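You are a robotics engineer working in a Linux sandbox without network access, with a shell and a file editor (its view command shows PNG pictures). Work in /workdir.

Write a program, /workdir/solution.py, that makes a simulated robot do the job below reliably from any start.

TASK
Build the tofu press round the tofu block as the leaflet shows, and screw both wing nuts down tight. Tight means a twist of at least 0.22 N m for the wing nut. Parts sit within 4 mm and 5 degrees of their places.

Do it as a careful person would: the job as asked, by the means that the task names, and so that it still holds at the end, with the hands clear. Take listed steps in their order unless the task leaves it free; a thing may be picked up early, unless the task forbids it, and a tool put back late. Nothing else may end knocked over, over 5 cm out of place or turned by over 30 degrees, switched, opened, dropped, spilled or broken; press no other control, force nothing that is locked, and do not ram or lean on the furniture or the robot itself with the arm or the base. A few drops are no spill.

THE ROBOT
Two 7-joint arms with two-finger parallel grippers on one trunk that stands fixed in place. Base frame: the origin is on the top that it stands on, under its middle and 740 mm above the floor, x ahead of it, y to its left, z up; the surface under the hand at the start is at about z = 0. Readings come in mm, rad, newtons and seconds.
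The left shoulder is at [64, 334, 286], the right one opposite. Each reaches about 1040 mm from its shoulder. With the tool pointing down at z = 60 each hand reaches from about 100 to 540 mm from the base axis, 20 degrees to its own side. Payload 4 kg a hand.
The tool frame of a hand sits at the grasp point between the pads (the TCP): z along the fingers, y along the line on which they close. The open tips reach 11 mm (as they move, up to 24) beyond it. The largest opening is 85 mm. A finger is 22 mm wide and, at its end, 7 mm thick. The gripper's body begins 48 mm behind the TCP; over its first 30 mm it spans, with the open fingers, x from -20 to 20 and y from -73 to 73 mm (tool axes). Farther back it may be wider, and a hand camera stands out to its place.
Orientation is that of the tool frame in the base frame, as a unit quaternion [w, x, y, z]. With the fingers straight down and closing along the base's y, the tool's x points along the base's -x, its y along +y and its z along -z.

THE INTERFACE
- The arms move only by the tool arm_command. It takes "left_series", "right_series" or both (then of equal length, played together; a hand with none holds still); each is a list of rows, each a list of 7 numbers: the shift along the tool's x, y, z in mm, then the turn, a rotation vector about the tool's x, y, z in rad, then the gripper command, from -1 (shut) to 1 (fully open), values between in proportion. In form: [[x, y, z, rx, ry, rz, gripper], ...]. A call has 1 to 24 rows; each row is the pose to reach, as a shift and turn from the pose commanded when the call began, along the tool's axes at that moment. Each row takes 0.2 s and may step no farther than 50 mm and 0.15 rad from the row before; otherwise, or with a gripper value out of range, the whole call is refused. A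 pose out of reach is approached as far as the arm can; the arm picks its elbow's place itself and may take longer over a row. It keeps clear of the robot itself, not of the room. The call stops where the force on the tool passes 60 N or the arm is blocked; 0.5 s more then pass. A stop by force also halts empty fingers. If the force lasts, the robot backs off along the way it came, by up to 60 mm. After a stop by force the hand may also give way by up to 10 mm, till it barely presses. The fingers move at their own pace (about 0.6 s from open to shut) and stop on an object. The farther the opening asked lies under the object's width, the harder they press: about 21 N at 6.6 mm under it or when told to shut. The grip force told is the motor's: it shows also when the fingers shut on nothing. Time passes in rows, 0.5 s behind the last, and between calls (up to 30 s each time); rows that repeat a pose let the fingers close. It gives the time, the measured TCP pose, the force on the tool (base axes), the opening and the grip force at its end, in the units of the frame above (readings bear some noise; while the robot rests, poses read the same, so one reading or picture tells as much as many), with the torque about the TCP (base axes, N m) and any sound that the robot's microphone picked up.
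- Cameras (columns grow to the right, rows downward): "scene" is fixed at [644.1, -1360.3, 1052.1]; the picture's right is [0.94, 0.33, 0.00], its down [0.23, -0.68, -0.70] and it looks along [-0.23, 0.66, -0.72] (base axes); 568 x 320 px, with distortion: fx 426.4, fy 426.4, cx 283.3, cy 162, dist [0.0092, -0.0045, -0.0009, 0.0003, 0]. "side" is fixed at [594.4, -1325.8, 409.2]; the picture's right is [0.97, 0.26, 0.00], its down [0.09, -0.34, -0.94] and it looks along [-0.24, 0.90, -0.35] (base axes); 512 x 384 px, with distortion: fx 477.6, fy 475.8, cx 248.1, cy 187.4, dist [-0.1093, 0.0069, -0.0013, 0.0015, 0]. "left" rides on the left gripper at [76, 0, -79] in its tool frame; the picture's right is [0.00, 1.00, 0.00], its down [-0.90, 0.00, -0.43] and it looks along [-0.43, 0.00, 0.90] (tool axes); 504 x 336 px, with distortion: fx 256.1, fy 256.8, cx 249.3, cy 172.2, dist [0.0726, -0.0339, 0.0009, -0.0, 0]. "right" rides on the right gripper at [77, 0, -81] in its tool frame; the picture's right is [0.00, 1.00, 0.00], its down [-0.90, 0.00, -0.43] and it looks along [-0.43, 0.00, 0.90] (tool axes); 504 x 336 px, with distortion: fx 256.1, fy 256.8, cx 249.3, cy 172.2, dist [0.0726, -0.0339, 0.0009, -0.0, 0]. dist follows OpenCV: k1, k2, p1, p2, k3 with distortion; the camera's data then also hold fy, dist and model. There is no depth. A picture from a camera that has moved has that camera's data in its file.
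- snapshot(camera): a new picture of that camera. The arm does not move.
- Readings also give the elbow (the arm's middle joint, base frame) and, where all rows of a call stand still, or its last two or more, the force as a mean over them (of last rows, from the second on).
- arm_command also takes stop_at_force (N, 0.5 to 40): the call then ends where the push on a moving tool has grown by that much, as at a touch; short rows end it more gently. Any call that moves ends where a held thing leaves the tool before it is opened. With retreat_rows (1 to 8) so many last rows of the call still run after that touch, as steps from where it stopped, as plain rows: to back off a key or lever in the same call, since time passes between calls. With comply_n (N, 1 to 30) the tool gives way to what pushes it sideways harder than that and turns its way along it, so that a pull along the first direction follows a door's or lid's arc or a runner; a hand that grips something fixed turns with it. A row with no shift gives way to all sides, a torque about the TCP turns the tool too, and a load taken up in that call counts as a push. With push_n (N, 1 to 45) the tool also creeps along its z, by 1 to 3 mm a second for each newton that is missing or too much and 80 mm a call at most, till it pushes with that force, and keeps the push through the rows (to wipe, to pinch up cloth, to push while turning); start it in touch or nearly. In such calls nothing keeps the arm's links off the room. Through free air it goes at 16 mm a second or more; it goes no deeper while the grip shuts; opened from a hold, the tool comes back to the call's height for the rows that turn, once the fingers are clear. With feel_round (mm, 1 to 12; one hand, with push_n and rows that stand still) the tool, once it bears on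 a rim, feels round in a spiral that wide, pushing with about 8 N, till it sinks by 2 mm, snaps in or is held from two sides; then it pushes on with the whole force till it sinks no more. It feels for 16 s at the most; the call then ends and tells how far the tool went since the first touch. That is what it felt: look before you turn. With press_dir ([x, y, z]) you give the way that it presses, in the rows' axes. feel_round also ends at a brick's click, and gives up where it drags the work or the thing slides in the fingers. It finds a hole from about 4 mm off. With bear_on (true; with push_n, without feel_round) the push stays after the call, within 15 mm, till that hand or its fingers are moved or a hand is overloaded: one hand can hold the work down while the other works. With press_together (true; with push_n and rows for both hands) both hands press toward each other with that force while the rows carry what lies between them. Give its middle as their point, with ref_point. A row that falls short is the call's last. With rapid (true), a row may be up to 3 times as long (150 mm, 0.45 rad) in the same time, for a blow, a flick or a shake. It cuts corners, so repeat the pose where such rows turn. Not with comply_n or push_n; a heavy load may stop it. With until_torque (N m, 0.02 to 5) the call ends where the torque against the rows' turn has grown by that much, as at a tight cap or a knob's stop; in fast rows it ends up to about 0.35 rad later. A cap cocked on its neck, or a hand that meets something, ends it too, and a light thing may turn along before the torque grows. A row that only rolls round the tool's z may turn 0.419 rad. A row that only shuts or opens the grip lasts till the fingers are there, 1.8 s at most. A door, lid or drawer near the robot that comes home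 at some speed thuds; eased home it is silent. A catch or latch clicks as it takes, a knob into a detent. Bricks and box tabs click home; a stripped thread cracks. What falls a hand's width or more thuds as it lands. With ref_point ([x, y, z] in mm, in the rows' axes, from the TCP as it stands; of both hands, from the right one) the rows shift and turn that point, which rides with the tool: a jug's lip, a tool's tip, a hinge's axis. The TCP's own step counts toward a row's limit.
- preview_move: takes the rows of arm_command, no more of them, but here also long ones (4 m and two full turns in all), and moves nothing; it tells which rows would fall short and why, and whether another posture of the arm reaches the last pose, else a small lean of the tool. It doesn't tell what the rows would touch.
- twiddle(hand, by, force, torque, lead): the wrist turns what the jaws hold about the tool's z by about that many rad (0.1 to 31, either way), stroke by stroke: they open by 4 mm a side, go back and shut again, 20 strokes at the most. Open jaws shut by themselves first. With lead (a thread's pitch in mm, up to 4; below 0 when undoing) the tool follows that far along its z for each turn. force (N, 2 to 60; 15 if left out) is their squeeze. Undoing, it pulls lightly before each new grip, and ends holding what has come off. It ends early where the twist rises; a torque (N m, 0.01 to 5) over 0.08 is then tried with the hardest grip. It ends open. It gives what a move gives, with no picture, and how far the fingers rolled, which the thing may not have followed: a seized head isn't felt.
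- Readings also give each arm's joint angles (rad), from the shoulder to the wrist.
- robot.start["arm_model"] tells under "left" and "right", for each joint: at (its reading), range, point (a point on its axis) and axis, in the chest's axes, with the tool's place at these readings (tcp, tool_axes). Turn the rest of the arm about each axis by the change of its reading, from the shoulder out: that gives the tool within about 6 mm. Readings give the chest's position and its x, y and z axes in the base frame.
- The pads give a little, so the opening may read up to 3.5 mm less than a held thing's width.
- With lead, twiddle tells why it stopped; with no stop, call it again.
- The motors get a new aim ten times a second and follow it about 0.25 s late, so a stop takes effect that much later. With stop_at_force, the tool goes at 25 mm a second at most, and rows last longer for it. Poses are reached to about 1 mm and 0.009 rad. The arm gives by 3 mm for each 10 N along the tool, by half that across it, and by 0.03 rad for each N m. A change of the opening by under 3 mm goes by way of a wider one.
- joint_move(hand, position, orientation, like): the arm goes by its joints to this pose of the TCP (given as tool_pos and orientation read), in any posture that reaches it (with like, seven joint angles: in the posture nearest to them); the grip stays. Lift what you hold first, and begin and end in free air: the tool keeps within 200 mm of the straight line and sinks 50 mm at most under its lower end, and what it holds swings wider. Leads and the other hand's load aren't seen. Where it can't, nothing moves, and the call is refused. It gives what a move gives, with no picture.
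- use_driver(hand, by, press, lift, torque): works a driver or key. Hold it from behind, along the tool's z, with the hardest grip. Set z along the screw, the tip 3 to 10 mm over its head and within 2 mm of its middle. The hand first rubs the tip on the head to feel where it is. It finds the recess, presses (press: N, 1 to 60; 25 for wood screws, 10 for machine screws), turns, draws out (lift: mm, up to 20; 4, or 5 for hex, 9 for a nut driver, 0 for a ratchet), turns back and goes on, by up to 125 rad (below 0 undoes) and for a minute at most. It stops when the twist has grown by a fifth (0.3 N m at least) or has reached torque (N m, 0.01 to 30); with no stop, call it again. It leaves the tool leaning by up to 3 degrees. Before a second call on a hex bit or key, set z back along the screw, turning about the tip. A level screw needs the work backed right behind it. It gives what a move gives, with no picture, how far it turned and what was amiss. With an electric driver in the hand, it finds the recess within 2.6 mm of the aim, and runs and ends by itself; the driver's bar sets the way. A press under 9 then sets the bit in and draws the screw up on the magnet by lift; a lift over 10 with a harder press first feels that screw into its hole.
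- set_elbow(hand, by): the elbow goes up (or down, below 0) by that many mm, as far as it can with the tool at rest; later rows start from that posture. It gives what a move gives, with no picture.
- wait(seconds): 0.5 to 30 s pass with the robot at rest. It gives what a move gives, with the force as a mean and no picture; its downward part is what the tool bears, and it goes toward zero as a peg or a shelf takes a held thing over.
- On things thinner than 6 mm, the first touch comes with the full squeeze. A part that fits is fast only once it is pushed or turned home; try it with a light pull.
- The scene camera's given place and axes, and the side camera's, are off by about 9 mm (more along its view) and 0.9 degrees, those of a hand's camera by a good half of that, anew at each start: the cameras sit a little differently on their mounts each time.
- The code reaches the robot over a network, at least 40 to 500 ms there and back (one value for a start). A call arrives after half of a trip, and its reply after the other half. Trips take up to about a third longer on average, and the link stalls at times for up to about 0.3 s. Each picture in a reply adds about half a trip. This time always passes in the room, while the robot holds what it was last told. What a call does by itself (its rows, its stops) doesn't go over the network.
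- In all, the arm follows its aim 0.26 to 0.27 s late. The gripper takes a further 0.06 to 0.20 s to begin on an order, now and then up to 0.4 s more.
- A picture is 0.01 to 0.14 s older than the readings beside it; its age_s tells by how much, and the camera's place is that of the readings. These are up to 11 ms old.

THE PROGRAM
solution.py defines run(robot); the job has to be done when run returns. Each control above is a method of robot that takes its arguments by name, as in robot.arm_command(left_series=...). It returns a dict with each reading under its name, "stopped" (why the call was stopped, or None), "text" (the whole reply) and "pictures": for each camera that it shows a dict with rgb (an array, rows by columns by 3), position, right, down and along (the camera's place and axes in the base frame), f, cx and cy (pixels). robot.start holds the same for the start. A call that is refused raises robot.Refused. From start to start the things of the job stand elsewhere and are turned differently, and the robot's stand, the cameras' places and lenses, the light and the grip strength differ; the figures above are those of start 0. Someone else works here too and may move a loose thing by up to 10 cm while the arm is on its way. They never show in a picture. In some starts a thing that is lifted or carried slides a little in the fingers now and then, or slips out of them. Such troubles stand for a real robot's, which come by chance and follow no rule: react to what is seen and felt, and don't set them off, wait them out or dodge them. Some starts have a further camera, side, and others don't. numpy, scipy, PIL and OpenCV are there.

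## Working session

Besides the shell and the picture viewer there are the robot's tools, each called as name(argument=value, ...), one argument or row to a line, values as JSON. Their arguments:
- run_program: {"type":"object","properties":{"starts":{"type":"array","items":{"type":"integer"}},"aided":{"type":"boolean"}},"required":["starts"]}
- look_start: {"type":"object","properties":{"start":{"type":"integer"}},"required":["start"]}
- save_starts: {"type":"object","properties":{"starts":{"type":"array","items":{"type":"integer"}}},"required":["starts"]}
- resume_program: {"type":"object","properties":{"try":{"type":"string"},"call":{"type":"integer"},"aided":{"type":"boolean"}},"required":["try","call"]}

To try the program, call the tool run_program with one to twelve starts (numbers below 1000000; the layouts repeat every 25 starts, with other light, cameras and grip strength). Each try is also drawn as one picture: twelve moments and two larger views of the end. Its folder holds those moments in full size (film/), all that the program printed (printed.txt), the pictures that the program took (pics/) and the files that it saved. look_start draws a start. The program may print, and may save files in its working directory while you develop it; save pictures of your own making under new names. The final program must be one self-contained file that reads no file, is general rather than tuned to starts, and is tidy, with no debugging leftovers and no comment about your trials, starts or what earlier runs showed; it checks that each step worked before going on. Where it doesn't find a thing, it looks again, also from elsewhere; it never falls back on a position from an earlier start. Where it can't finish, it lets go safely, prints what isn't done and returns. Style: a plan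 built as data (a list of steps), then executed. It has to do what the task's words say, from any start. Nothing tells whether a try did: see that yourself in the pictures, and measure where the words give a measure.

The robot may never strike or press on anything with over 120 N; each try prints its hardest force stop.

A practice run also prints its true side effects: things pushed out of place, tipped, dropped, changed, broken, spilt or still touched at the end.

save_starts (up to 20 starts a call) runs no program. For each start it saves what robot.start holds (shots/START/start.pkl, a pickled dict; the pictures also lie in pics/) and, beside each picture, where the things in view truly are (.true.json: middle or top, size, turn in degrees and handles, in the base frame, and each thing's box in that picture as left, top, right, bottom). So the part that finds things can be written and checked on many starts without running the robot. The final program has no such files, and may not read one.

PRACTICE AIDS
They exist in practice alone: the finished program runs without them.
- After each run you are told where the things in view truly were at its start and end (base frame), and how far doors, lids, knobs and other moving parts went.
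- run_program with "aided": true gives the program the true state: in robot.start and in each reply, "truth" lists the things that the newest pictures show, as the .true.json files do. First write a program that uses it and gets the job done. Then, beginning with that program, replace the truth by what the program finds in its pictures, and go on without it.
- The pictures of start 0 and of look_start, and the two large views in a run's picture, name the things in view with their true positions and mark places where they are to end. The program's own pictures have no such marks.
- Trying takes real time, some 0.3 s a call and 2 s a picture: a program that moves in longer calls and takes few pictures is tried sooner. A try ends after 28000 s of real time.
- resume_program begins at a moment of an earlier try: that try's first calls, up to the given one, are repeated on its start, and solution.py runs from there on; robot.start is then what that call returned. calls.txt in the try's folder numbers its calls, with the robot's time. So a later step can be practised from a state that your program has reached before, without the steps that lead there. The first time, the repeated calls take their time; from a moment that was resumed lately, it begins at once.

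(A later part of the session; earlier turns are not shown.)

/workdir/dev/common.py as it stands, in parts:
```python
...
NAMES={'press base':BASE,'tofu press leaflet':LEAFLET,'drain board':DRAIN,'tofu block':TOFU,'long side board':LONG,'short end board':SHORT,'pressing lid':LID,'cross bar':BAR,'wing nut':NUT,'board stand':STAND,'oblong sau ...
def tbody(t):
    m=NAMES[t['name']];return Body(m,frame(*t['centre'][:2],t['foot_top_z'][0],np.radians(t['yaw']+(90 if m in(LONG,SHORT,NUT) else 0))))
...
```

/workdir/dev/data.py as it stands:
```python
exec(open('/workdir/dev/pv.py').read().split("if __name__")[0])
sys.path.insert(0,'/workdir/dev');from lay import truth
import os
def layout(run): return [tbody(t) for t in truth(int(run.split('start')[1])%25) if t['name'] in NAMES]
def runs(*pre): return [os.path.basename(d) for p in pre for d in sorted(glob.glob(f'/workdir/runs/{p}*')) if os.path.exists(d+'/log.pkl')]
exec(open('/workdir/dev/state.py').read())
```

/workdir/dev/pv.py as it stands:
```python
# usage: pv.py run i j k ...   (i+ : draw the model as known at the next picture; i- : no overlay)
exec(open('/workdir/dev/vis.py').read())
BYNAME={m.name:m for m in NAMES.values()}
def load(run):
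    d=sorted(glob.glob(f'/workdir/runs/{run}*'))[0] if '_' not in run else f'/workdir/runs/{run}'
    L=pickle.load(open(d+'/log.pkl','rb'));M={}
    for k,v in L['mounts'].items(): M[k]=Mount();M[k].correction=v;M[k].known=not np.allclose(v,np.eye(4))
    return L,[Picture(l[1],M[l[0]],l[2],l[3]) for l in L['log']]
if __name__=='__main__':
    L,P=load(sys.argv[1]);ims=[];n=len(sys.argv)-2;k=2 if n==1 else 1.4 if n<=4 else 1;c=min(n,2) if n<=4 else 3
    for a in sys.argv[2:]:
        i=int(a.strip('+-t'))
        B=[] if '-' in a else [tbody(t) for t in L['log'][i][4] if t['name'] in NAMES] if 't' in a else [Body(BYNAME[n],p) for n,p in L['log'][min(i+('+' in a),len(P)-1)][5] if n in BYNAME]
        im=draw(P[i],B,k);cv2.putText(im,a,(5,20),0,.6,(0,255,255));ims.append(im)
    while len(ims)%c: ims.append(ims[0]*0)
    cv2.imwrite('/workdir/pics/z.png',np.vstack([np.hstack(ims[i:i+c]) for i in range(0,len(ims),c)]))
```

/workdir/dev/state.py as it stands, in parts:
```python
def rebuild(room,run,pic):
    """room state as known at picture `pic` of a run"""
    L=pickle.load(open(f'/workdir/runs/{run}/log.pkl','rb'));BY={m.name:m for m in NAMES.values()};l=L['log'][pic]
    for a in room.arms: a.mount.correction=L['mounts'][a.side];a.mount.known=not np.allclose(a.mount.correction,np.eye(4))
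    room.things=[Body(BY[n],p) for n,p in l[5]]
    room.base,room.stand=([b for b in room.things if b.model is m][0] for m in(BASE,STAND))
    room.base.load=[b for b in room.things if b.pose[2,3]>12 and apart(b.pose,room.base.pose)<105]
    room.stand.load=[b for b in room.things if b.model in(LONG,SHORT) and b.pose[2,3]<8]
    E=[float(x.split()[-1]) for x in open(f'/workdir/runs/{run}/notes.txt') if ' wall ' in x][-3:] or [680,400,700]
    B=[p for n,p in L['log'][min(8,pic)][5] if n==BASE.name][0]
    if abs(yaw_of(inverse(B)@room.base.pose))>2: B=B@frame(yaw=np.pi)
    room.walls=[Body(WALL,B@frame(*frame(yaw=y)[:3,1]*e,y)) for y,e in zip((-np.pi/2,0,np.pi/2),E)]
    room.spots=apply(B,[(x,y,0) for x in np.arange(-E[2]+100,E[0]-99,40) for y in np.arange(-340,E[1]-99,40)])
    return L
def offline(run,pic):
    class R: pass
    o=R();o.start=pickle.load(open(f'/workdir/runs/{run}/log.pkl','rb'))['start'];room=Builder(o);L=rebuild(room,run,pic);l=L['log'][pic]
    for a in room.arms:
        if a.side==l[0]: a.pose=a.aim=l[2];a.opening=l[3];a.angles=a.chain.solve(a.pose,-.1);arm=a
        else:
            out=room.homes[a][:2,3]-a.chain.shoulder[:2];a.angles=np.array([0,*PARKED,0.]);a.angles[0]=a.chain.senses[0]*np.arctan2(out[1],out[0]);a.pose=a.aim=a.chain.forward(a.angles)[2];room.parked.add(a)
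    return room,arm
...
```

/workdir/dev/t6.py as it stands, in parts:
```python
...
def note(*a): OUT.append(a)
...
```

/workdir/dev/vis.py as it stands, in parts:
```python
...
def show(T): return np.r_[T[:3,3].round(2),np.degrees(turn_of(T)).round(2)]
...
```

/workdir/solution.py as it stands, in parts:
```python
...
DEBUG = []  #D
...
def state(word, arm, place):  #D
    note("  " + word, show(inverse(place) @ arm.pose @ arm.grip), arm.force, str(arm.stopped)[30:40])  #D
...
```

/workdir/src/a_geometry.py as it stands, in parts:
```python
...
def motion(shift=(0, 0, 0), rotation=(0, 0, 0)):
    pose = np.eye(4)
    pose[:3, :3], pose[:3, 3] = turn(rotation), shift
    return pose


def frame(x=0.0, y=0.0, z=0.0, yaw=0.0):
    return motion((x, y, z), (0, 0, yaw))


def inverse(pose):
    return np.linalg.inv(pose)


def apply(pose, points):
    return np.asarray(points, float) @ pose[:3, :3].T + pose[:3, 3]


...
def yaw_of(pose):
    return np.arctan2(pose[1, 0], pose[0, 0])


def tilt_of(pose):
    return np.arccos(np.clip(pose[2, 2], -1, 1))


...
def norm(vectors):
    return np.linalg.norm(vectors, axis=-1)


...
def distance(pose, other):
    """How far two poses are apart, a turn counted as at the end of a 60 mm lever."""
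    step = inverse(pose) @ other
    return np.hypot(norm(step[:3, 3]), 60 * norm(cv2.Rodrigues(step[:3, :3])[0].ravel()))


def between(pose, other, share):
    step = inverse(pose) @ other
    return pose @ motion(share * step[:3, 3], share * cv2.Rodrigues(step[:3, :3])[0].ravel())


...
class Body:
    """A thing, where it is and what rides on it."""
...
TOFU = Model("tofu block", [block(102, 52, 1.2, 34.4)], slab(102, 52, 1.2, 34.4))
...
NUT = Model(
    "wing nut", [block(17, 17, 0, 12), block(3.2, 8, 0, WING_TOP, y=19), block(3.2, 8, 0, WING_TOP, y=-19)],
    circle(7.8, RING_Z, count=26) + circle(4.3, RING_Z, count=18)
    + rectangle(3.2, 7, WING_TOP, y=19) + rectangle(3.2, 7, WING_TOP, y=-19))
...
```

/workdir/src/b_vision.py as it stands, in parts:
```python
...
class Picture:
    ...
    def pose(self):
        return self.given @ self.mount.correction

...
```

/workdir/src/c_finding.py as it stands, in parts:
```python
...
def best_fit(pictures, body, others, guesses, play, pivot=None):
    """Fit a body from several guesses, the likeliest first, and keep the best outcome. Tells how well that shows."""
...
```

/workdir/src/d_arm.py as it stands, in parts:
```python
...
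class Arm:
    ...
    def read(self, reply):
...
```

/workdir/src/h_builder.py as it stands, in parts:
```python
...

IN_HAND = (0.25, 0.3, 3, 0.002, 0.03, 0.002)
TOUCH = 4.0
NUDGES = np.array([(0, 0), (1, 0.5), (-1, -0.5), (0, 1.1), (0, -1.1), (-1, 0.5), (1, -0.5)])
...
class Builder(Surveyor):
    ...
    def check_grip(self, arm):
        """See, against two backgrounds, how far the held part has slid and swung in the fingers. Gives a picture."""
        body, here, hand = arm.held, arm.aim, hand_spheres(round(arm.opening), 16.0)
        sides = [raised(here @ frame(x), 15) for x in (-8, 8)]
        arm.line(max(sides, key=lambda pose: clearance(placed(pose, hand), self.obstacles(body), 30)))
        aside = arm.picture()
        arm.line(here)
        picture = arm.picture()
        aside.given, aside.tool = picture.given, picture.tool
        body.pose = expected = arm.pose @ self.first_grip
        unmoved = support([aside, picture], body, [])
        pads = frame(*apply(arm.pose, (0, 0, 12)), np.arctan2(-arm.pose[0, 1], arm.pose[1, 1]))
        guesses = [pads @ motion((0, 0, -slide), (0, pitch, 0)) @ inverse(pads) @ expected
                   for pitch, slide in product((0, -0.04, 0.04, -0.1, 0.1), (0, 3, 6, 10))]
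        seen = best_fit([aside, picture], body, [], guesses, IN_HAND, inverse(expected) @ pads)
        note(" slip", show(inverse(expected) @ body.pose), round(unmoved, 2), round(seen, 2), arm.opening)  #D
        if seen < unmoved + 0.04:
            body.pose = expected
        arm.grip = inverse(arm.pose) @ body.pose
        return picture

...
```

```bash
cd /workdir && cp -r src dev/src_v4 && ls dev && OMP_NUM_THREADS=1 python3 dev/sum.py 026 | cut -c1-150 | grep -v "NOTE fallen" | head -190
```

```text
aided.py
cal2.pkl
col.py
collect.py
collect2.py
common.py
data.py
drops.py
ed.py
ext.py
fake.py
fallen.py
grip.py
inhand.py
inject.py
kin.py
lay.py
leaf.py
logged.py
m2.py
m3.py
meas.py
mont.py
mont2.py
mv.py
orth.py
pan.py
plan.py
pv.py
reach.py
rel.py
resume.py
src_v1
src_v2
src_v3
src_v4
state.py
sum.py
t1.py
t2.py
t3.py
t4.py
t5.py
t6.py
t7.py
t8.py
tr.py
vis.py
walls.py
x1.py
x2.py
x3.py
x4.py
xlib.py
zoom.py
026_start303 pecks 1 0 1 0 0 1 0 0 0 0 0 0 2 | none 2 | near 0.67@p83 slip 0.87@p29 follow 0.7@p21 set 0.99@p30 356 p97 cpu 426
     13 p3 NOTE inject [('tofu block', 'drop'), ('wing nut', 'drop'), ('long side board', 'drop')]
     73 p18 TROUBLE INJECTED drop tofu block [ 357. -172.  165.]
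     87 p24 NOTE truth off 1.1 tilt 0 z [38.0, 74.0]
     131 p33 TROUBLE INJECTED drop long side board [ 464. -220.  167.]
     144 p39 NOTE truth off 0.6 tilt 75 z [0.0, 48.0]
     155 p41 TROUBLE the fingers did not close on the long side board
     194 p50 TROUBLE the long side board is not where it was
     207 p56 NOTE truth off 0.3 tilt 65 z [0.0, 41.0]
     219 p58 TROUBLE the fingers did not close on the long side board
     230 p61 TROUBLE the long side board is not where it was
     243 p67 NOTE truth off 1.2 tilt 70 z [0.0, 36.0]
     246 p68 TROUBLE the right hand has no room to take the long side board
     250 p69 TROUBLE the right hand has no room to take the long side board
     254 p70 TROUBLE the right hand has no room to take the long side board
     296 p81 NOTE truth off 0.7 tilt 90 z [0.0, 12.0]
     334 p92 NOTE truth off 0.8 tilt 90 z [0.0, 164.0]
     352 p97 TROUBLE the left arm has no free way
026_start305 pecks 1 1 1 1 0 0 2 0 0 22 10 1 0 8 0 0 7 0 0 0 0 0 0 0 | none 0 | near 0.03@p42 slip 0.25@p92 follow 0.68@p113 set 0.92@p48 834 p156 cpu
     13 p3 NOTE inject [('short end board', 'lay'), ('wing nut', 'drop')]
     158 p34 TROUBLE INJECTED lay short end board [ 508. -421.    6.]
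     173 p40 NOTE truth off 1.2 tilt 90 z [0.0, 12.0]
     181 p42 TROUBLE the short end board has been moved
     228 p51 TROUBLE the short end board is not where it was
     241 p57 NOTE truth off 0.7 tilt 90 z [0.0, 12.0]
     254 p60   !! stopped in row 8 (right hand): the held thing left the tool; the commanded pose is now the measured one [] [-0.5  0.4  1.9]
     254 p60 TROUBLE the short end board slipped out of the fingers
     267 p66 NOTE truth off 0.9 tilt 90 z [0.0, 12.0]
     307 p77 NOTE truth off 0.4 tilt 90 z [0.0, 116.0]
     340 p86  slip [ 1.13  0.02  4.64  0.   -0.88 -0.01] 0.26 0.35 11.9
     368 p88  slip [ 3.91 -0.04  5.45  0.   -3.41 -0.01] 0.22 0.35 11.9
     396 p90  slip [ 0.87 -0.16  4.71  0.   -0.93 -0.01] 0.26 0.34 11.9
     420 p90 TROUBLE the short end board does not go in
     428 p92  slip [10.53 -0.28  0.85  0.   -6.57 -0.02] 0.22 0.25 11.9
     429 p92   early [-33.14   0.64  -3.75  -0.07   1.11  -0.03] [ 0.5 -0.2  1.1] the force 
     450 p98 NOTE truth off 0.7 tilt 90 z [0.0, 116.0]
     474 p103  slip [ 1.71 -0.17 -1.65  0.   -1.35  0.04] 0.99 0.99 12.0
     502 p105  slip [ 1.86  0.11 -0.85  0.   -1.46  0.03] 0.99 0.98 12.0
     504 p105   early [ 0.18  0.2  41.01  0.07  0.    0.03] [-0.9 -0.6  0.1]  the force
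     509 p107  slip [-1.6  -0.4  -5.27  0.    1.27 -0.01] 0.29 0.97 12.0
     573 p117 TROUBLE the cross bar slipped out of the fingers
     574 p117   !! stopped in row 1 (right hand): the held thing left the tool; the commanded pose is now the measured one [] [ 0.6 -0.6  0.2]
     595 p123 NOTE truth off 1.4 tilt 0 z [0.0, 16.0]
     670 p134 TROUBLE INJECTED drop wing nut [423. -63. 170.]
     684 p140 NOTE truth off 1.1 tilt 0 z [90.0, 111.0]
     686 p141 TROUBLE the right hand has no room to take the wing nut
     812 p148   !! stopped in row 4 (right hand): the held thing left the tool; the commanded pose is now the measured one [] [-0.3 -0.9  0.5]
     819 p150 TROUBLE the right hand has no room to take the wing nut
     821 p151 TROUBLE the right hand has no room to take the wing nut
     823 p152 TROUBLE the right hand has no room to take the wing nut
     825 p153 TROUBLE the right hand has no room to take the wing nut
     827 p154 TROUBLE the right hand has no room to take the wing nut
     829 p155 TROUBLE the right hand has no room to take the wing nut
     831 p156 TROUBLE the right hand has no room to take the wing nut
026_start307 pecks 0 2 1 1 1 0 3 1 6 1 1 0 1 5 | none 0 | near 0.72@p18 follow 0.65@p121 slip 0.87@p59 set 0.87@p33 798 p153 cpu 999
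     13 p3 NOTE inject [('drain board', 'drop'), ('wing nut', 'drop'), ('short end board', 'lay')]
     36 p10 TROUBLE INJECTED drop drain board [ 398. -153.  165.]
     50 p16 NOTE truth off 0.7 tilt 90 z [22.0, 130.0]
     126 p32  slip [-0.05  0.23 -1.22 -0.01  3.98 -0.01] 0.6 0.88 52.1
     212 p48 TROUBLE INJECTED lay short end board [ 550. -678.    4.]
     227 p54 NOTE truth off 0.5 tilt 90 z [0.0, 12.0]
     266 p65 NOTE truth off 0.6 tilt 90 z [0.0, 12.0]
     305 p76 NOTE truth off 0.6 tilt 90 z [0.0, 12.0]
     344 p87 NOTE truth off 0.3 tilt 90 z [0.0, 12.0]
     347 p88 TROUBLE the right hand has no room to take the short end board
     417 p105 NOTE truth off 0.7 tilt 90 z [0.0, 116.0]
     553 p131 TROUBLE INJECTED drop wing nut [ 406. -349.  169.]
     567 p137 NOTE truth off 1.1 tilt 0 z [0.0, 21.0]
     670 p144   !! stopped in row 4 (right hand): the held thing left the tool; the commanded pose is now the measured one [] [ 0.   0.3 -0.3]
     789 p152   !! stopped in row 4 (right hand): the held thing left the tool; the commanded pose is now the measured one [] [-0.5  0.4 -0.2]
026_start309 pecks 1 2 0 0 1 0 0 0 0 0 0 0 | none 5 | near 0.88@p24 slip 0.72@p27 follow 0.81@p39 set 0.93@p49 226 p56 cpu 199
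     13 p3 NOTE inject [('pressing lid', 'drop'), ('wing nut', 'drop'), ('long side board', 'drop')]
     149 p36 TROUBLE INJECTED drop long side board [ 584. -377.  130.]
     162 p42 NOTE truth off 0.9 tilt 110 z [0.0, 36.0]
     165 p43 TROUBLE the right hand has no room to take the long side board
     198 p50 TROUBLE the right hand has no room to take the long side board
     202 p51 TROUBLE the right hand has no room to take the long side board
     206 p52 TROUBLE the right hand has no room to take the long side board
     210 p53 TROUBLE the right hand has no room to take the long side board
     214 p54 TROUBLE the right hand has no room to take the long side board
     218 p55 TROUBLE the right hand has no room to take the long side board
     222 p56 TROUBLE the right hand has no room to take the long side board
026_start311 pecks 0 0 1 1 1 0 2 2 1 1 0 0 2 0 0 0 0 0 0 0 | none 0 | near 0.71@p45 follow 0.65@p77 slip 0.82@p71 set 0.89@p22 487 p103 cpu 411
     13 p3 NOTE inject [('drain board', 'drop'), ('wing nut', 'drop'), ('short end board', 'lay')]
     37 p10 TROUBLE INJECTED drop drain board [ 402. -233.   52.]
     52 p16 NOTE truth off 0.7 tilt 0 z [22.0, 38.0]
     157 p37 TROUBLE INJECTED lay short end board [ 401. -601.    6.]
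     172 p43 NOTE truth off 1.1 tilt 90 z [0.0, 12.0]
     210 p54 NOTE truth off 0.5 tilt 90 z [0.0, 116.0]
     346 p81 TROUBLE INJECTED drop wing nut [ 429. -310.  164.]
     360 p87 NOTE truth off 1.0 tilt 0 z [90.0, 111.0]
     362 p88 TROUBLE the right hand has no room to take the wing nut
     465 p95   !! stopped in row 3 (right hand): the held thing left the tool; the commanded pose is now the measured one [] [-0.7  0.5 -0.3]
     472 p97 TROUBLE the right hand has no room to take the wing nut
     474 p98 TROUBLE the right hand has no room to take the wing nut
     476 p99 TROUBLE the right hand has no room to take the wing nut
     478 p100 TROUBLE the right hand has no room to take the wing nut
     480 p101 TROUBLE the right hand has no room to take the wing nut
     482 p102 TROUBLE the right hand has no room to take the wing nut
     484 p103 TROUBLE the right hand has no room to take the wing nut
026_start312 pecks 1 1 0 0 1 0 0 0 0 1 1 0 | none 0 | near 0.89@p101 slip 0.89@p18 follow 0.88@p38 set 0.94@p19 420 p112 cpu 375
     13 p3 NOTE inject [('cross bar', 'drop'), ('wing nut', 'drop'), ('long side board', 'lay')]
     40 p12  slip [ 0.17 -0.03 -5.02  0.   -0.84  0.04] 0.41 0.99 56.7
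     96 p22   !! stopped (right hand): the held thing left the tool; the commanded pose is now the measured one [] [1.1 0.4 0. ]
     96 p22 TROUBLE the long side board slipped out of the fingers
     109 p28 NOTE truth off 0.9 tilt 90 z [0.0, 12.0]
     121 p31 TROUBLE the right arm has no free way
     142 p37 NOTE truth off 0.7 tilt 90 z [0.0, 12.0]
     183 p46 TROUBLE the right arm has no free way
     204 p52 NOTE truth off 0.5 tilt 90 z [0.0, 12.0]
     216 p55 TROUBLE the right arm has no free way
     237 p61 NOTE truth off 0.6 tilt 90 z [0.0, 12.0]
     249 p64 TROUBLE the right arm has no free way
     270 p70 NOTE truth off 0.5 tilt 90 z [0.0, 12.0]
     282 p73 TROUBLE the right arm has no free way
     303 p79 NOTE truth off 0.4 tilt 90 z [0.0, 12.0]
     343 p90 NOTE truth off 0.7 tilt 90 z [0.0, 12.0]
     357 p93   !! stopped (right hand): the held thing left the tool; the commanded pose is now the measured one [] [-0.8  0.   0.8]
     357 p93 TROUBLE the long side board slipped out of the fingers
     370 p99 NOTE truth off 0.6 tilt 90 z [0.0, 12.0]
     409 p110 NOTE truth off 0.2 tilt 90 z [0.0, 164.0]
     412 p111 TROUBLE the right arm has no free way
     416 p112 TROUBLE the right arm has no free way
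026_start314 pecks 1 1 0 1 2 1 1 1 0 1 0 0 1 1 | none 0 | near 0.83@p66 slip 0.82@p18 follow 0.74@p25 set 0.87@p79 617 p105 cpu 165
     13 p3 NOTE inject [('cross bar', 'drop'), ('wing nut', 'drop'), ('long side board', 'drop')]
     97 p22 TROUBLE INJECTED drop long side board [ 547. -241.  168.]
     110 p28 NOTE truth off 0.4 tilt 0 z [22.0, 96.0]
     157 p39  slip [ 2.87 -0.55  4.1   0.01 -2.5   0.03] 0.58 0.85 11.9
     165 p41  slip [ 1.9  -0.11  0.58 -0.04 -1.97  0.06] 0.65 0.94 11.9
     225 p53  slip [-0.11  0.06  2.06  0.02  0.11 -0.02] 0.8 0.88 11.9
     294 p67 TROUBLE INJECTED drop cross bar [ 249. -190.  168.]
     313 p73 NOTE truth off 0.1 tilt 0 z [0.0, 16.0]
     364 p82 TROUBLE INJECTED drop wing nut [ 382. -373.  172.]
     378 p88 NOTE truth off 1.1 tilt 0 z [0.0, 21.0]
     385 p89 TROUBLE the left hand has no room to take the wing nut
     495 p96   !! stopped in row 4 (right hand): the held thing left the tool; the commanded pose is now the measured one [] [ 0.7 -0.7 -0.3]
     610 p104   !! stopped in row 4 (right hand): the held thing left the tool; the commanded pose is now the measured one [] [-0.1 -0.1  0.4]
026_start316 pecks 1 1 0 2 1 1 1 0 1 3 0 1 15 | none 0 | near 0.74@p30 slip 0.82@p56 follow 0.68@p77 set 0.91@p115 702 p117 cpu 202
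     13 p3 NOTE inject [('pressing lid', 'drop'), ('wing nut', 'drop'), ('long side board', 'lay')]
     100 p22 TROUBLE INJECTED lay long side board [ 784. -364.    6.]
     115 p28 NOTE truth off 0.9 tilt 90 z [0.0, 12.0]
     155 p39 NOTE truth off 1.2 tilt 90 z [0.0, 164.0]
     234 p56  slip [-0.14  0.34  4.12  0.05  0.67 -0.01] 0.62 0.82 12.0
     292 p66 TROUBLE INJECTED drop pressing lid [ 353. -256.  164.]
     306 p72 NOTE truth off 1.3 tilt 18 z [-1.0, 65.0]
     397 p91 TROUBLE INJECTED drop wing nut [ 194. -246.  164.]
     416 p97 NOTE truth off 1.2 tilt 0 z [0.0, 21.0]
     531 p104   !! stopped in row 4 (right hand): the held thing left the tool; the commanded pose is now the measured one [] [-0.7  0.1  0.7]
     554 p110  slip [-1.76 -0.58  0.33 -0.01  5.1  -0.01] 0.55 0.89 45.9
     582 p112  slip [-1.28 -0.53  0.21 -0.01  3.76  0.01] 0.71 0.9 45.9
     610 p114  slip [ 0.93 -0.68  0.14 -0.01 -2.54 -0.01] 0.6 0.85 45.9
     695 p116   !! stopped in row 3 (right hand): the held thing left the tool; the commanded pose is now the measured one [] [ 0.6  0.2 -0.3]
026_start317 pecks 1 1 0 1 1 0 0 0 0 0 0 0 | none 2 | near 0.83@p48 slip 0.82@p30 follow 0.45@p190 set 0.92@p46 697 p256 cpu 1022
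     37 p11 NOTE inject [('long side board', 'drop'), ('wing nut', 'drop'), ('short end board', 'drop')]
     137 p34 TROUBLE INJECTED drop long side board [ 617. -322.  166.]
     150 p40 NOTE truth off 0.6 tilt 4 z [6.0, 91.0]
     223 p55 TROUBLE INJECTED drop short end board [ 449. -279.  164.]
     295 p85 TROUBLE the short end board is nowhere to be seen
     379 p121 TROUBLE the short end board is nowhere to be seen
     457 p154 TROUBLE the short end board is nowhere to be seen
     535 p187 TROUBLE the short end board is nowhere to be seen
     619 p223 TROUBLE the short end board is nowhere to be seen
     697 p256 TROUBLE the short end board is nowhere to be seen
026_start320 pecks 1 2 0 2 1 0 1 1 0 0 0 0 3 0 2 4 | none 0 | near 0.81@p124 slip 0.82@p142 follow 0.0@p81 set 0.86@p128 763 p158 cpu 412
     13 p3 NOTE inject [('pressing lid', 'drop'), ('wing nut', 'drop'), ('long side board', 'lay')]
     72 p18  slip [-0.2  -0.13  1.55  0.01  3.17 -0.05] 0.85 0.94 51.9
     103 p22 TROUBLE INJECTED lay long side board [ 791. -438.    5.]
     117 p28 NOTE truth off 0.7 tilt 90 z [0.0, 12.0]
     156 p39 NOTE truth off 0.9 tilt 90 z [0.0, 164.0]
     203 p50  slip [-0.49 -0.43 -2.27  0.   -0.28 -0.06] 0.62 0.95 12.0
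     226 p54   !! stopped in row 6 (right hand): the held thing left the tool; the commanded pose is now the measured one [] [0.3 0.  1.5]
     226 p54 TROUBLE the short end board slipped out of the fingers
     239 p60 NOTE truth off 0.6 tilt 0 z [6.0, 74.0]
     316 p75 TROUBLE INJECTED drop pressing lid [ 369. -275.  164.]
     405 p111 TROUBLE the pressing lid is nowhere to be seen
     418 p117 NOTE truth off 0.9 tilt 0 z [74.0, 114.0]
     421 p118 TROUBLE the right hand has no room to take the cross bar
     486 p131 TROUBLE INJECTED drop wing nut [ 333. -334.  169.]
     504 p137 NOTE truth off 1.2 tilt 0 z [0.0, 21.0]
     632 p149   !! stopped in row 3 (right hand): the held thing left the tool; the commanded pose is now the measured one [] [-0.2  0.4 -0.7]
     756 p157   !! stopped in row 3 (right hand): the held thing left the tool; the commanded pose is now the measured one [] [-1.   0.   0.4]
```

```bash
cd /workdir
cat > final.sh <<'E'
#!/bin/bash
cd /workdir; cat src/*.py | grep -v '#D$' > solution.py; python3 -m py_compile solution.py; grep -n 'note(\|DEBUG\|show(\|state(' solution.py; wc solution.py
E
chmod +x final.sh; ./final.sh; cat dev/t5.py dev/t6.py dev/vis.py | head -90; cat runs/026_start307/*.txt | grep -v "^[0-9]" | head -30; ls runs/026_start307
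```

```text
 1810 11585 93372 solution.py
exec(open('/workdir/dev/data.py').read())
ims=[];tf=[]
for r in runs('021'):
    L,P=load(r);T=[tbody(t) for t in L['truth']];b=[x for x in T if x.model is LEAFLET][0]
    X,Z=np.meshgrid(np.arange(-220,220,1.),np.arange(275,-10,-1.));G=apply(b.pose,np.dstack([X,Z/1.97-96.5,Z]))
    p=max(P[:8],key=lambda p:sample(p.unblocked,p.project(G),0).sum());ims.append(sample(p.rgb,p.project(G))[:,:,::-1])
    t=[x for x in T if x.model is TOFU][0];p0=t.pose
    V=sorted(P,key=lambda p:len(p.edges_of(t,T)[0])/norm(p.pose[:3,3]-t.pose[:3,3]))[-3:]
    fit(V,[t],T,(30,30,10,1e-6,1e-6,.5),reaches=(4,3,2,1.5));print(r,p0[2,3],show(inverse(p0)@t.pose),[round(support([p],t,T),2) for p in V])
    c=V[-1].project(t.middle()).astype(int)*2;tf.append(draw(V[-1],[t],2)[max(0,c[1]-150):max(0,c[1]-150)+300,c[0]-220:c[0]+220])
cv2.imwrite('pics/z.png',np.vstack([np.hstack(ims[2:5]),np.hstack(tf[:3])]))
# in-hand check on old aided logs
exec(open('/workdir/dev/data.py').read())
class R: pass
def note(*a): OUT.append(a)
for r in runs('015'):
    L,P=load(r);o=R();o.start=L['start'];room=Builder(o);first=None
    for i,l in enumerate(L['log']):
        for t in l[4]:
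            m=NAMES.get(t['name'])
            if m in HOLDS and norm(np.array(t['centre'])-l[2][:3,3])<70 and any(abs(h.width-l[3])<3 for h in HOLDS[m]):
                room.things=[Body(BYNAME[n],p) for n,p in l[5]];arm=[a for a in room.arms if a.side==l[0]][0];arm.pose=l[2];arm.opening=l[3]
                if abs(L['log'][i-1][3]-l[3])>3:
                    near=L['log'][i-1][2];k=min((k for k,b in enumerate(room.things) if b.model is m),key=lambda k:apart(room.things[k].pose,near));b=room.things[k]
                    first=inverse(min((tt for c,h,tt in tools_on(m)),key=lambda tt:distance(raised(b.pose@tt,HOVER),near)))
                arm.held=room.things[k];room.first_grip=first;arm.picture=lambda:P[i];OUT=[];room.check_grip(arm)
                c=(0,0,{TOFU:18,NUT:10.6}.get(m,m.height/2));R3=arm.held.pose[:3,:3]
                e0=(apply(l[2]@first,c)-t['centre'])@R3;e=(apply(arm.held.pose,c)-t['centre'])@R3
                if np.abs(e).max()>1.0 or np.abs(e0).max()>1.5 or OUT[0][3]<.8: print(r[9:],i,m.name,'before',e0.round(1),'after',e.round(1),OUT[0][1][4],t['tilt'],*OUT[0][2:4])
import sys,pickle,time;sys.path.insert(0,'/workdir')
import glob
for f in sorted(glob.glob('/workdir/src/*.py')): exec(compile(open(f).read(),f,'exec'))
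NAMES={'press base':BASE,'tofu press leaflet':LEAFLET,'drain board':DRAIN,'tofu block':TOFU,'long side board':LONG,'short end board':SHORT,'pressing lid':LID,'cross bar':BAR,'wing nut':NUT,'board stand':STAND,'oblong saucer':SAUCER}
def tbody(t):
    m=NAMES[t['name']];return Body(m,frame(*t['centre'][:2],t['foot_top_z'][0],np.radians(t['yaw']+(90 if m in(LONG,SHORT,NUT) else 0))))
def draw(p,bodies,k=2,others=()):
    im=cv2.resize(p.rgb[:,:,::-1].astype(np.uint8),None,fx=k,fy=k,interpolation=cv2.INTER_CUBIC)
    for b in bodies:
        pts,px,n,clear=p.edges_of(b,[*bodies,*others])
        for q,c in zip(px,clear): cv2.circle(im,tuple(np.rint(((q+.5)*k-.5)*16).astype(int)),10,(0,255,0) if c else (0,0,255),-1,cv2.LINE_AA,4)
    return im
def show(T): return np.r_[T[:3,3].round(2),np.degrees(turn_of(T)).round(2)]
np.set_printoptions(suppress=True,linewidth=200)
set the drain board on the dowels: INJECTED drop drain board [ 398. -153.  165.]
slot the first short board over them: INJECTED lay short end board [ 550. -678.    4.]
slot the first short board over them: the right hand has no room to take the short end board
put the first wing nut on its rod: INJECTED drop wing nut [ 406. -349.  169.]
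The press is built and both wing nuts are tight.
calls.txt
film
film.png
log.pkl
notes.txt
pics
printed.txt
solution.py
```

```bash
cd /workdir && cat > dev/t9.py <<'E'
# in-hand check on aided logs: t9.py 023 026
exec(open('/workdir/dev/data.py').read())
OUT=[]
def note(*a): OUT.append(a)
def one(r):
    L,P=load(r);G=L['log'];res=[]
    pics=[int(l.split()[1][1:]) for l in open(f'/workdir/runs/{r}/notes.txt') if ' slip [' in l]
    if not pics: return res
    room,_=offline(r,pics[0])
    for i in pics:
        l=G[i]
        if not l[6]: continue
        m=NAMES[l[6][0]];T=[t for t in l[4] or [] if t['name']==m.name and norm(np.array(t['centre'])-l[2][:3,3])<90]
        if not T: continue
        arm=[a for a in room.arms if a.side==l[0]][0];arm.pose=arm.aim=l[2];arm.opening=l[3];first=l[6][1]
        t=min(T,key=lambda t:norm(np.array(t['centre'])-apply(l[2]@first,(0,0,m.height/2))))
        room.things=[Body(BYNAME[n],p) for n,p in l[5]];b=min((b for b in room.things if b.model is m),key=lambda b:distance(b.pose,l[2]@first))
        if tilt_of(l[2]@first)>.3: continue
        arm.held=b;room.first_grip=arm.grip=first;it=iter([P[i-1],P[i]]);arm.picture=lambda:next(it);arm.line=lambda*a,**k:1;OUT.clear();room.check_grip(arm)
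        c=(0,0,{TOFU:18,NUT:10.6}.get(m,m.height/2));R3=b.pose[:3,:3]
        res.append((r[2:3]+':'+r[9:],i,m.name[:5],(apply(l[2]@first,c)-t['centre'])@R3,(apply(b.pose,c)-t['centre'])@R3,np.degrees(tilt_of(l[2]@first)),np.degrees(tilt_of(b.pose)),t['tilt'],*OUT[0][2:4],round(180-np.degrees(tilt_of(first)))))
    return res
from multiprocessing import Pool;cv2.setNumThreads(1)
R=sum(Pool(2).map(one,runs(*sys.argv[1:]),1),[]);pickle.dump(R,open('/tmp/t9.pkl','wb'))
for n in sorted({r[2] for r in R}):
    S=[r for r in R if r[2]==n];E0=np.array([r[3] for r in S]);E=np.array([r[4] for r in S])
    print(n,len(S),'before med',np.median(abs(E0),0).round(2),'after med',np.median(abs(E),0).round(2),'p90',np.percentile(abs(E),90,0).round(2),'tilt err',np.percentile([abs(r[6]-r[7]) for r in S],(50,90)).round(1))
    for r in S:
        if abs(r[4]).max()>1.5 or abs(r[6]-r[7])>1.7: print('   ',r[0],r[1],r[3].round(1),r[4].round(1),'tilt',round(r[6],1),r[7],'seen',*r[8:])
E
OMP_NUM_THREADS=1 python3 dev/t9.py 023 026
```

```text
multiprocessing.pool.RemoteTraceback: 
"""
Traceback (most recent call last):
  File "/workdir/dev/t9.py", line 9, in one
    room,_=offline(r,pics[0])
           ~~~~~~~^^^^^^^^^^^
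  File "<string>", line 17, in offline
  File "<string>", line 10, in rebuild
IndexError: list index out of range
"""

The above exception was the direct cause of the following exception:

Traceback (most recent call last):
  File "/workdir/dev/t9.py", line 24, in <module>
    R=sum(Pool(2).map(one,runs(*sys.argv[1:]),1),[]);pickle.dump(R,open('/tmp/t9.pkl','wb'))
          ~~~~~~~~~~~^^^^^^^^^^^^^^^^^^^^^^^^^^^
IndexError: list index out of range
```

```bash
cd /workdir && sed -i "s/B=\[p for n,p in L\['log'\]\[min(8,pic)\]\[5\] if n==BASE.name\]\[0\]/B=[p for l_ in L['log'][min(8,pic):] for n,p in l_[5] if n==BASE.name][0]/" dev/state.py && OMP_NUM_THREADS=1 python3 dev/t9.py 023 026 2>&1 | tail -80
```

```text
cross 16 before med [0.51 0.16 0.25] after med [0.33 0.33 0.32] p90 [0.67 0.69 0.85] tilt err [0.2 0.5]
drain 25 before med [0.37 0.2  0.4 ] after med [0.31 0.31 0.58] p90 [0.67 0.52 1.26] tilt err [0.2 0.2]
    6:303 14 [-0.3 -0.7  0. ] [-0.1 -0.2  1.5] tilt 0.2 0 seen 0.45 1.0 7
    6:307 21 [-0.1  0.2 -0.3] [-0.7  0.2  0.6] tilt 0.2 179 seen 0.7 0.99 30
    6:307 26 [-0.2 -0.5  0.4] [-0.2 -0.3  1.3] tilt 0.2 180 seen 0.82 1.0 7
long  40 before med [0.43 0.24 0.31] after med [0.5  0.41 0.91] p90 [1.29 0.8  1.5 ] tilt err [0.4 1. ]
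    3:203 26 [ 0.1 -0.3  0.1] [-0.6  0.1  1.7] tilt 0.7 1 seen 0.65 0.96 0
    3:208 62 [-0.3  0.6 -0.1] [-1.6  0.7  1.5] tilt 1.5 0 seen 0.85 0.89 0
    3:210 37 [-1.7 -0.1  5.2] [-1.8  0.1  1.3] tilt 1.1 2 seen 0.42 0.88 0
    6:314 39 [-0.5 -0.2 -0.4] [ 1.  -0.8  3.6] tilt 2.5 1 seen 0.58 0.85 0
    6:316 44 [-0.3 -0.5  0.1] [ 0.5 -0.1 -1.8] tilt 1.0 0 seen 0.5 0.96 37
    6:320 50 [-0.8  0.1  3.8] [-1.4 -0.4  1.5] tilt 0.3 1 seen 0.62 0.95 0
press 14 before med [0.25 0.1  0.41] after med [0.24 0.14 0.41] p90 [0.59 0.37 1.02] tilt err [0.3 0.5]
short 37 before med [0.33 0.3  0.39] after med [0.37 0.36 0.39] p90 [1.47 0.87 1.48] tilt err [0.5 1.9]
    3:207 36 [ 0.8 -0.6 -0.6] [ 1.  -0.9  2.4] tilt 0.4 0 seen 0.62 0.78 15
    6:305 86 [-24.   -0.4  -4.8] [-23.3  -0.4  -0.2] tilt 0.8 21 seen 0.26 0.35 37
    6:305 88 [-24.4  -0.2  -3.3] [-22.2  -0.2   2. ] tilt 2.6 20 seen 0.22 0.35 37
    6:305 90 [-23.8   0.1  -4.9] [-23.4  -0.1  -0.2] tilt 2.4 18 seen 0.26 0.34 37
    6:305 103 [-1.4  0.1  1.3] [-1.4  0.1  1.3] tilt 0.2 2 seen 0.99 0.99 37
    6:305 105 [-1.5 -0.8  1.1] [-1.5 -0.8  1.1] tilt 0.1 2 seen 0.99 0.98 37
    6:314 53 [-0.2 -0.2 -0.3] [-0.2 -0.2  1.8] tilt 0.2 0 seen 0.8 0.88 15
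    6:316 56 [ 0.7 -0.1 -0.3] [0.9 0.2 3.8] tilt 0.6 1 seen 0.62 0.82 15
tofu  22 before med [0.29 0.27 0.41] after med [0.33 0.39 0.92] p90 [0.85 0.77 1.79] tilt err [0.3 3.8]
    3:200 31 [0.7 0.4 0.2] [ 0.3  0.  -1.6] tilt 0.1 0 seen 0.58 0.82 8
    3:202 37 [ 0.2  0.2 -0.9] [-0.9  0.8  0.8] tilt 0.8 4 seen 0.65 0.79 0
    3:203 20 [-0.  -0.3  0.1] [ 0.9 -0.5 -1.9] tilt 4.1 0 seen 0.66 0.86 8
    6:307 32 [-0.4  0.5 -0.6] [ 0.9  0.7 -1.8] tilt 3.9 0 seen 0.6 0.88 7
    6:309 27 [-0.4 -0.4  0.4] [-0.4 -0.3 -1.3] tilt 0.0 7 seen 0.47 0.72 0
    6:320 18 [-0.5 -0.1  0.5] [ 0.2 -0.3  2. ] tilt 3.2 1 seen 0.85 0.94 7
wing  31 before med [0.41 0.34 0.36] after med [0.45 0.36 0.24] p90 [1.18 0.78 0.72] tilt err [0.9 3.5]
    3:200 83 [ 0.4 -0.1 -0.7] [ 0.6  0.3 -0.6] tilt 2.2 0 seen 0.88 0.99 0
    3:202 93 [ 0.  -0.1  0.2] [0.3 0.3 0.1] tilt 3.4 1 seen 0.7 0.9 0
    3:205 60 [-0.2 -0.5 -0.6] [-0.  -0.4 -0.4] tilt 3.0 0 seen 0.84 0.89 15
    3:211 71 [ 0.1 -0.4  0.5] [-0.3 -0.8 -0.2] tilt 4.8 0 seen 0.72 0.87 15
    6:305 146 [ 1.2  0.2 -0.5] [ 1.2 -0.3  0.3] tilt 0.2 2 seen 0.57 0.8 22
    6:316 110 [-0.7 -0.4  0.3] [-1.6 -1.   0.5] tilt 5.1 1 seen 0.55 0.89 37
    6:316 112 [-1.  -0.5 -0.3] [-1.6 -1.  -0.1] tilt 1.5 5 seen 0.71 0.9 37
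    6:316 114 [-0.6  0.2 -0.4] [-0.1 -0.5 -0.3] tilt 6.5 4 seen 0.6 0.85 37
    6:320 142 [-0.1  0.9 -0.3] [ 0.5  1.  -0.1] tilt 1.2 7 seen 0.69 0.82 0
```

```bash
cd /workdir && cat > dev/t10.py <<'E'
# belief error of base at each insertion + pecks
exec(open('/workdir/dev/data.py').read())
for r in runs(*sys.argv[2:]):
    L=pickle.load(open(f'/workdir/runs/{r}/log.pkl','rb'));G=L['log'];N=open(f'/workdir/runs/{r}/notes.txt').read().split('\n')
    for i in [int(l.split()[1][1:]) for l in N if ' slip [' in l]:
        l=G[i]
        if not l[6] or sys.argv[1] not in l[6][0] or i+1>=len(G): continue
        t=[t for t in l[4] if t['name']=='press base']
        if not t: continue
        B=[p for n,p in G[i+1][5] if n=='press base'][0];tb=tbody(t[0]).pose
        if abs(yaw_of(inverse(B)@tb))>2: tb=tb@frame(yaw=np.pi)
        pk=[x for x in N if f' p{i} ' in x and 'peck' in x]
        print(r[2:3],r[9:],i,'base err',show(inverse(tb)@B)[[0,1,5]],t[0]['yaw'],'side',round((inverse(B)@l[2])[0,3]),'pecks',len(pk),*[np.array(x.split('[')[1].split(']')[0].split(),float)[:3].round(1) for x in pk[-3:]])
E
OMP_NUM_THREADS=1 python3 dev/t10.py wing 023 026; OMP_NUM_THREADS=1 python3 dev/t10.py cross 023 026
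```

```text
3 200 75 base err [-1.1   0.19 -0.15] -45.0 side 100 pecks 1 [-1.   0.5 -0.4]
3 200 83 base err [-2.17 -0.29 -0.25] -45.0 side -98 pecks 1 [-0.1 -0.1  0.1]
3 201 68 base err [ 0.41 -0.51  0.04] -45.0 side 100 pecks 1 [0.1 0.2 0.5]
3 201 77 base err [-0.86 -0.24 -0.22] -45.0 side -96 pecks 1 [-0.1  0.2  0.3]
3 202 85 base err [-0.86 -0.65 -0.02] -90.0 side 99 pecks 1 [-0.4  0.8  0.9]
3 202 93 base err [-0.74 -0.12 -0.45] -90.0 side -100 pecks 1 [ 0.1 -0.   1.2]
3 203 68 base err [-0.64  0.24 -0.03] -45.0 side 100 pecks 1 [-0.4 -0.2  0.3]
3 203 76 base err [-0.08 -1.1  -0.19] -45.0 side -104 pecks 1 [-0.7 -0.   0.7]
3 204 60 base err [ 0.18  0.1  -0.13] -90.0 side 101 pecks 1 [-0.1 -0.3  0.1]
3 204 72 base err [ 0.73  0.16 -0.  ] -90.0 side -103 pecks 1 [0.4 0.3 1.1]
3 205 60 base err [-0.19 -0.33 -0.03] -90.0 side 101 pecks 1 [-0.2 -0.4  0. ]
3 205 68 base err [-0.4   0.53  0.55] -91.0 side -104 pecks 1 [-0.4 -0.1  0. ]
3 207 60 base err [0.78 0.77 0.1 ] -45.0 side 100 pecks 1 [-0.  -0.1  0.1]
3 207 68 base err [0.17 0.18 0.09] -45.0 side -100 pecks 2 [ 0.8 -0.8  4.9] [-0.2  0.4  0.4]
3 211 71 base err [-0.7   0.39 -0.14] -45.0 side 103 pecks 6 [-1.4  0.9  3. ] [-0.2 -1.4  4. ] [-1.4  0.8  0.6]
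3 211 79 base err [-0.64 -0.05  0.05] -45.0 side -99 pecks 1 [ 0.2 -0.8  0. ]
3 212 60 base err [0.31 0.11 0.12] -45.0 side 98 pecks 3 [-0.2  0.1  4.5] [2.2 0.5 4.3] [-0.5 -0.9 -0.1]
3 212 72 base err [-0.55  0.39  0.1 ] -45.0 side -95 pecks 1 [-0.1 -0.3 -0.3]
6 305 146 base err [-0.04  0.36  0.28] -90.0 side 104 pecks 7 [-0.3 -0.8  5. ] [-0.6  1.   5. ] [ 1.1 -1.2  0.9]
6 307 142 base err [ 0.03  0.44 -0.08] -45.0 side 98 pecks 1 [ 0.1 -0.4  0.4]
6 307 150 base err [-0.3   0.51 -0.06] -45.0 side -98 pecks 5 [-1.6 -0.5  4.8] [-0.3  0.4  3.9] [ 0.2 -0.7  0.2]
6 311 93 base err [-0.41 -0.49 -0.05] -45.0 side 105 pecks 2 [ 0.  -0.   3.4] [0.5 0.1 0.2]
6 314 94 base err [-0.1  -0.21  0.14] -45.0 side 97 pecks 1 [ 0.3 -0.3  0.1]
6 314 102 base err [-0.04  0.    0.  ] -45.0 side -98 pecks 1 [-0.   0.  -0.4]
6 316 102 base err [ 0.37  0.62 -0.13] -45.0 side 99 pecks 1 [0.2 0.2 0.3]
6 316 110 base err [ 0.83 -0.63 -0.09] -45.0 side -107 pecks 7 [ 0.5 -1.4  5.2] [-0.8  0.4  5.2] [ 1.5 -0.6  5.3]
6 316 112 base err [ 0.69 -0.47 -0.12] -45.0 side -107 pecks 7 [-0.1 -1.2  4.9] [-1.1  0.4  4.9] [ 0.9 -1.2  4.9]
6 316 114 base err [ 0.74 -0.54 -0.11] -45.0 side -106 pecks 1 [-0.4 -0.4  1.7]
6 320 142 base err [-0.17 -0.3   0.08] -45.0 side 138 pecks 1 [0.4 0.2 1.2]
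6 320 147 base err [-0.77 -0.35 -0.05] -45.0 side 99 pecks 1 [ 0.  -0.1  0.7]
6 320 155 base err [ 0.39 -1.16 -0.19] -45.0 side -97 pecks 4 [1.1 0.8 3.7] [-0.9 -0.6  4.8] [0.3 1.1 0.5]
3 200 69 base err [-1.6  -0.17 -0.28] -45.0 side 8 pecks 2 [-0.4  0.3 28.4] [0.5 0.4 0.2]
3 201 62 base err [ 0.31 -0.47  0.03] -45.0 side -5 pecks 1 [ 0.1 -0.4 -0.2]
3 202 79 base err [-1.13 -0.27  0.02] -90.0 side 1 pecks 2 [-0.6 -0.  28.2] [1.6 1.  0. ]
3 203 62 base err [-1.56 -0.55  0.04] -45.0 side 4 pecks 1 [0.5 0.3 0.3]
3 204 54 base err [ 0.   -0.13 -0.21] -90.0 side 1 pecks 1 [-0.2  0.2  0. ]
3 205 54 base err [-0.53 -0.56  0.03] -90.0 side 1 pecks 1 [ 0.9  0.5 -0.1]
3 207 54 base err [ 0.43  0.19 -0.05] -45.0 side 2 pecks 1 [ 0.7 -0.  -0. ]
3 211 65 base err [-0.2  -0.35 -0.25] -45.0 side 8 pecks 1 [-0.3 -0.1  0.8]
3 212 54 base err [ 0.04 -0.29  0.19] -45.0 side 7 pecks 1 [-0.8 -0.1 -0. ]
6 305 128 base err [-0.22  1.08  0.43] -90.0 side -6 pecks 7 [-0.3 -0.9 26.9] [-1.7  0.8 28.2] [ 1.4 -0.4 26.9]
6 305 130 base err [-0.32  1.21  0.39] -90.0 side -3 pecks 1 [-0.1 -0.1  0.6]
6 307 127 base err [ 0.03  0.31 -0.05] -45.0 side 3 pecks 1 [ 0.  -0.5  0.7]
6 311 77 base err [-0.25 -0.54 -0.23] -45.0 side 9 pecks 1 [ 0.3 -0.2  0.1]
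6 314 78 base err [-0.12  0.28 -0.11] -45.0 side 0 pecks 1 [-0.6 -0.1  1.2]
6 316 83 base err [ 1.06  0.39 -0.13] -45.0 side -1 pecks 3 [-0.5  0.3 27.5] [ 2.   1.1 28. ] [-0.6 -0.7  0. ]
6 320 127 base err [ 0.22 -0.88 -0.27] -45.0 side 0 pecks 3 [ 0.2 -0.  28.2] [ 2.7  1.2 28.1] [-0.8 -0.5  2.3]
```

```bash
cd /workdir && cat > /tmp/e.py <<'E'
import sys;sys.path.insert(0,'/workdir/dev');from ed import *
between(H,'        body.pose = expected = arm.pose @ self.first_grip','        arm.grip = inverse(arm.pose) @ body.pose','''        expected, best = arm.pose @ self.first_grip, (0.5, arm.pose @ self.first_grip)
        pads = frame(*apply(arm.pose, (0, 0, 12)), np.arctan2(-arm.pose[0, 1], arm.pose[1, 1]))
        for doubt, play, pitches, slides in SLIPS:
            if best[0] < 1 - doubt:
                guesses = [pads @ motion((0, 0, -slide), (0, pitch, 0)) @ inverse(pads) @ expected
                           for pitch, slide in product(pitches, slides)]
                seen = best_fit([aside, picture], body, [], guesses, play, inverse(expected) @ pads)
                best = max(best, (seen - doubt, body.pose), key=lambda outcome: outcome[0])
                unmoved = unmoved if doubt else seen  #D
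        body.pose = best[1]
        note(" slip", show(inverse(expected) @ body.pose), round(unmoved, 2), round(best[0], 2), arm.opening)  #D
''')
sub(H,'''IN_HAND = (0.25, 0.3, 3, 0.002, 0.03, 0.002)
''','''# What may happen to a part in the fingers: how much better that has to fit, its play, and guesses at swing and slide.
SLIPS = ((0, (0.2, 0.2, 0.2, 0.002, 0.003, 0.002), (0,), (0,)),
         (0.12, (0.25, 0.3, 3, 0.002, 0.004, 0.002), (0,), (3, 6, 10)),
         (0.17, (0.25, 0.3, 3, 0.002, 0.03, 0.002), (-0.04, 0.04, -0.1, 0.1), (0, 3, 6)),
         (0.3, (3, 0.3, 3, 0.002, 0.06, 0.002), (0, -0.18, 0.18, -0.27, 0.27, -0.36, 0.36, -0.45, 0.45), (0, 5)))
''')
E
python3 /tmp/e.py; OMP_NUM_THREADS=1 python3 dev/t9.py 023 026 2>&1 | tail -80
```

```text
cross 16 before med [0.51 0.16 0.25] after med [0.45 0.38 0.24] p90 [0.69 0.69 0.59] tilt err [0.2 0.2]
drain 25 before med [0.37 0.2  0.4 ] after med [0.38 0.27 0.59] p90 [0.68 0.49 1.06] tilt err [0.2 0.3]
    6:307 21 [-0.1  0.2 -0.3] [-0.6  0.2  0.2] tilt 0.2 179 seen 0.99 0.99 30
    6:307 26 [-0.2 -0.5  0.4] [-0.1 -0.3  1. ] tilt 0.2 180 seen 1.0 1.0 7
long  40 before med [0.43 0.24 0.31] after med [0.33 0.43 0.31] p90 [0.99 0.81 0.74] tilt err [0.2 0.8]
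    3:210 31 [-1.6  0.1  4.2] [-1.8  0.6  1.5] tilt 0.3 2 seen 0.61 0.75 0
    3:210 37 [-1.7 -0.1  5.2] [-2.2  0.1  1.9] tilt 0.4 2 seen 0.6 0.76 0
    6:320 50 [-0.8  0.1  3.8] [-1.5 -0.4  1.7] tilt 0.1 1 seen 0.72 0.81 0
press 14 before med [0.25 0.1  0.41] after med [0.29 0.18 0.38] p90 [0.47 0.37 0.84] tilt err [0.2 0.3]
short 37 before med [0.33 0.3  0.39] after med [0.28 0.36 0.36] p90 [1.35 0.76 1.3 ] tilt err [0.4 1.9]
    6:305 86 [-23.9  -0.4  -5.2] [-23.9  -0.4  -5.2] tilt 0.1 21 seen 0.23 0.5 37
    6:305 88 [-24.1  -0.2  -4.7] [-24.1  -0.2  -4.7] tilt 0.8 20 seen 0.22 0.5 37
    6:305 90 [-23.8   0.1  -5.3] [-23.8   0.1  -5.3] tilt 3.3 18 seen 0.27 0.5 37
    6:305 103 [-1.4  0.1  1.3] [-1.4 -0.   1.3] tilt 0.2 2 seen 0.99 0.99 37
    6:305 105 [-1.5 -0.8  1.1] [-1.3 -0.8  1.2] tilt 0.1 2 seen 0.97 0.97 37
tofu  22 before med [0.29 0.27 0.41] after med [0.22 0.33 0.43] p90 [0.5 0.6 1.1] tilt err [0.2 0.7]
    3:202 37 [ 0.2  0.2 -0.9] [-0.4  0.2 -0.7] tilt 0.1 4 seen 0.72 0.72 0
    6:309 27 [-0.4 -0.4  0.4] [-0.4 -0.3 -1.3] tilt 0.1 7 seen 0.59 0.6 0
wing  31 before med [0.42 0.34 0.39] after med [0.49 0.29 0.32] p90 [0.92 0.65 0.58] tilt err [0.3 1.8]
    3:207 68 [ 0.6  0.3 -0.7] [ 0.9  0.1 -0.5] tilt 0.1 2 seen 0.96 0.96 0
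    3:212 60 [0.1 0.3 0.1] [ 0.2 -0.2  0.1] tilt 0.2 2 seen 0.82 0.82 7
    6:305 146 [ 1.2  0.2 -0.5] [ 0.9 -0.1 -0. ] tilt 0.2 2 seen 0.86 0.86 22
    6:320 142 [-0.1  0.9 -0.3] [ 0.1  0.8 -0.2] tilt 0.1 7 seen 0.73 0.73 0
```

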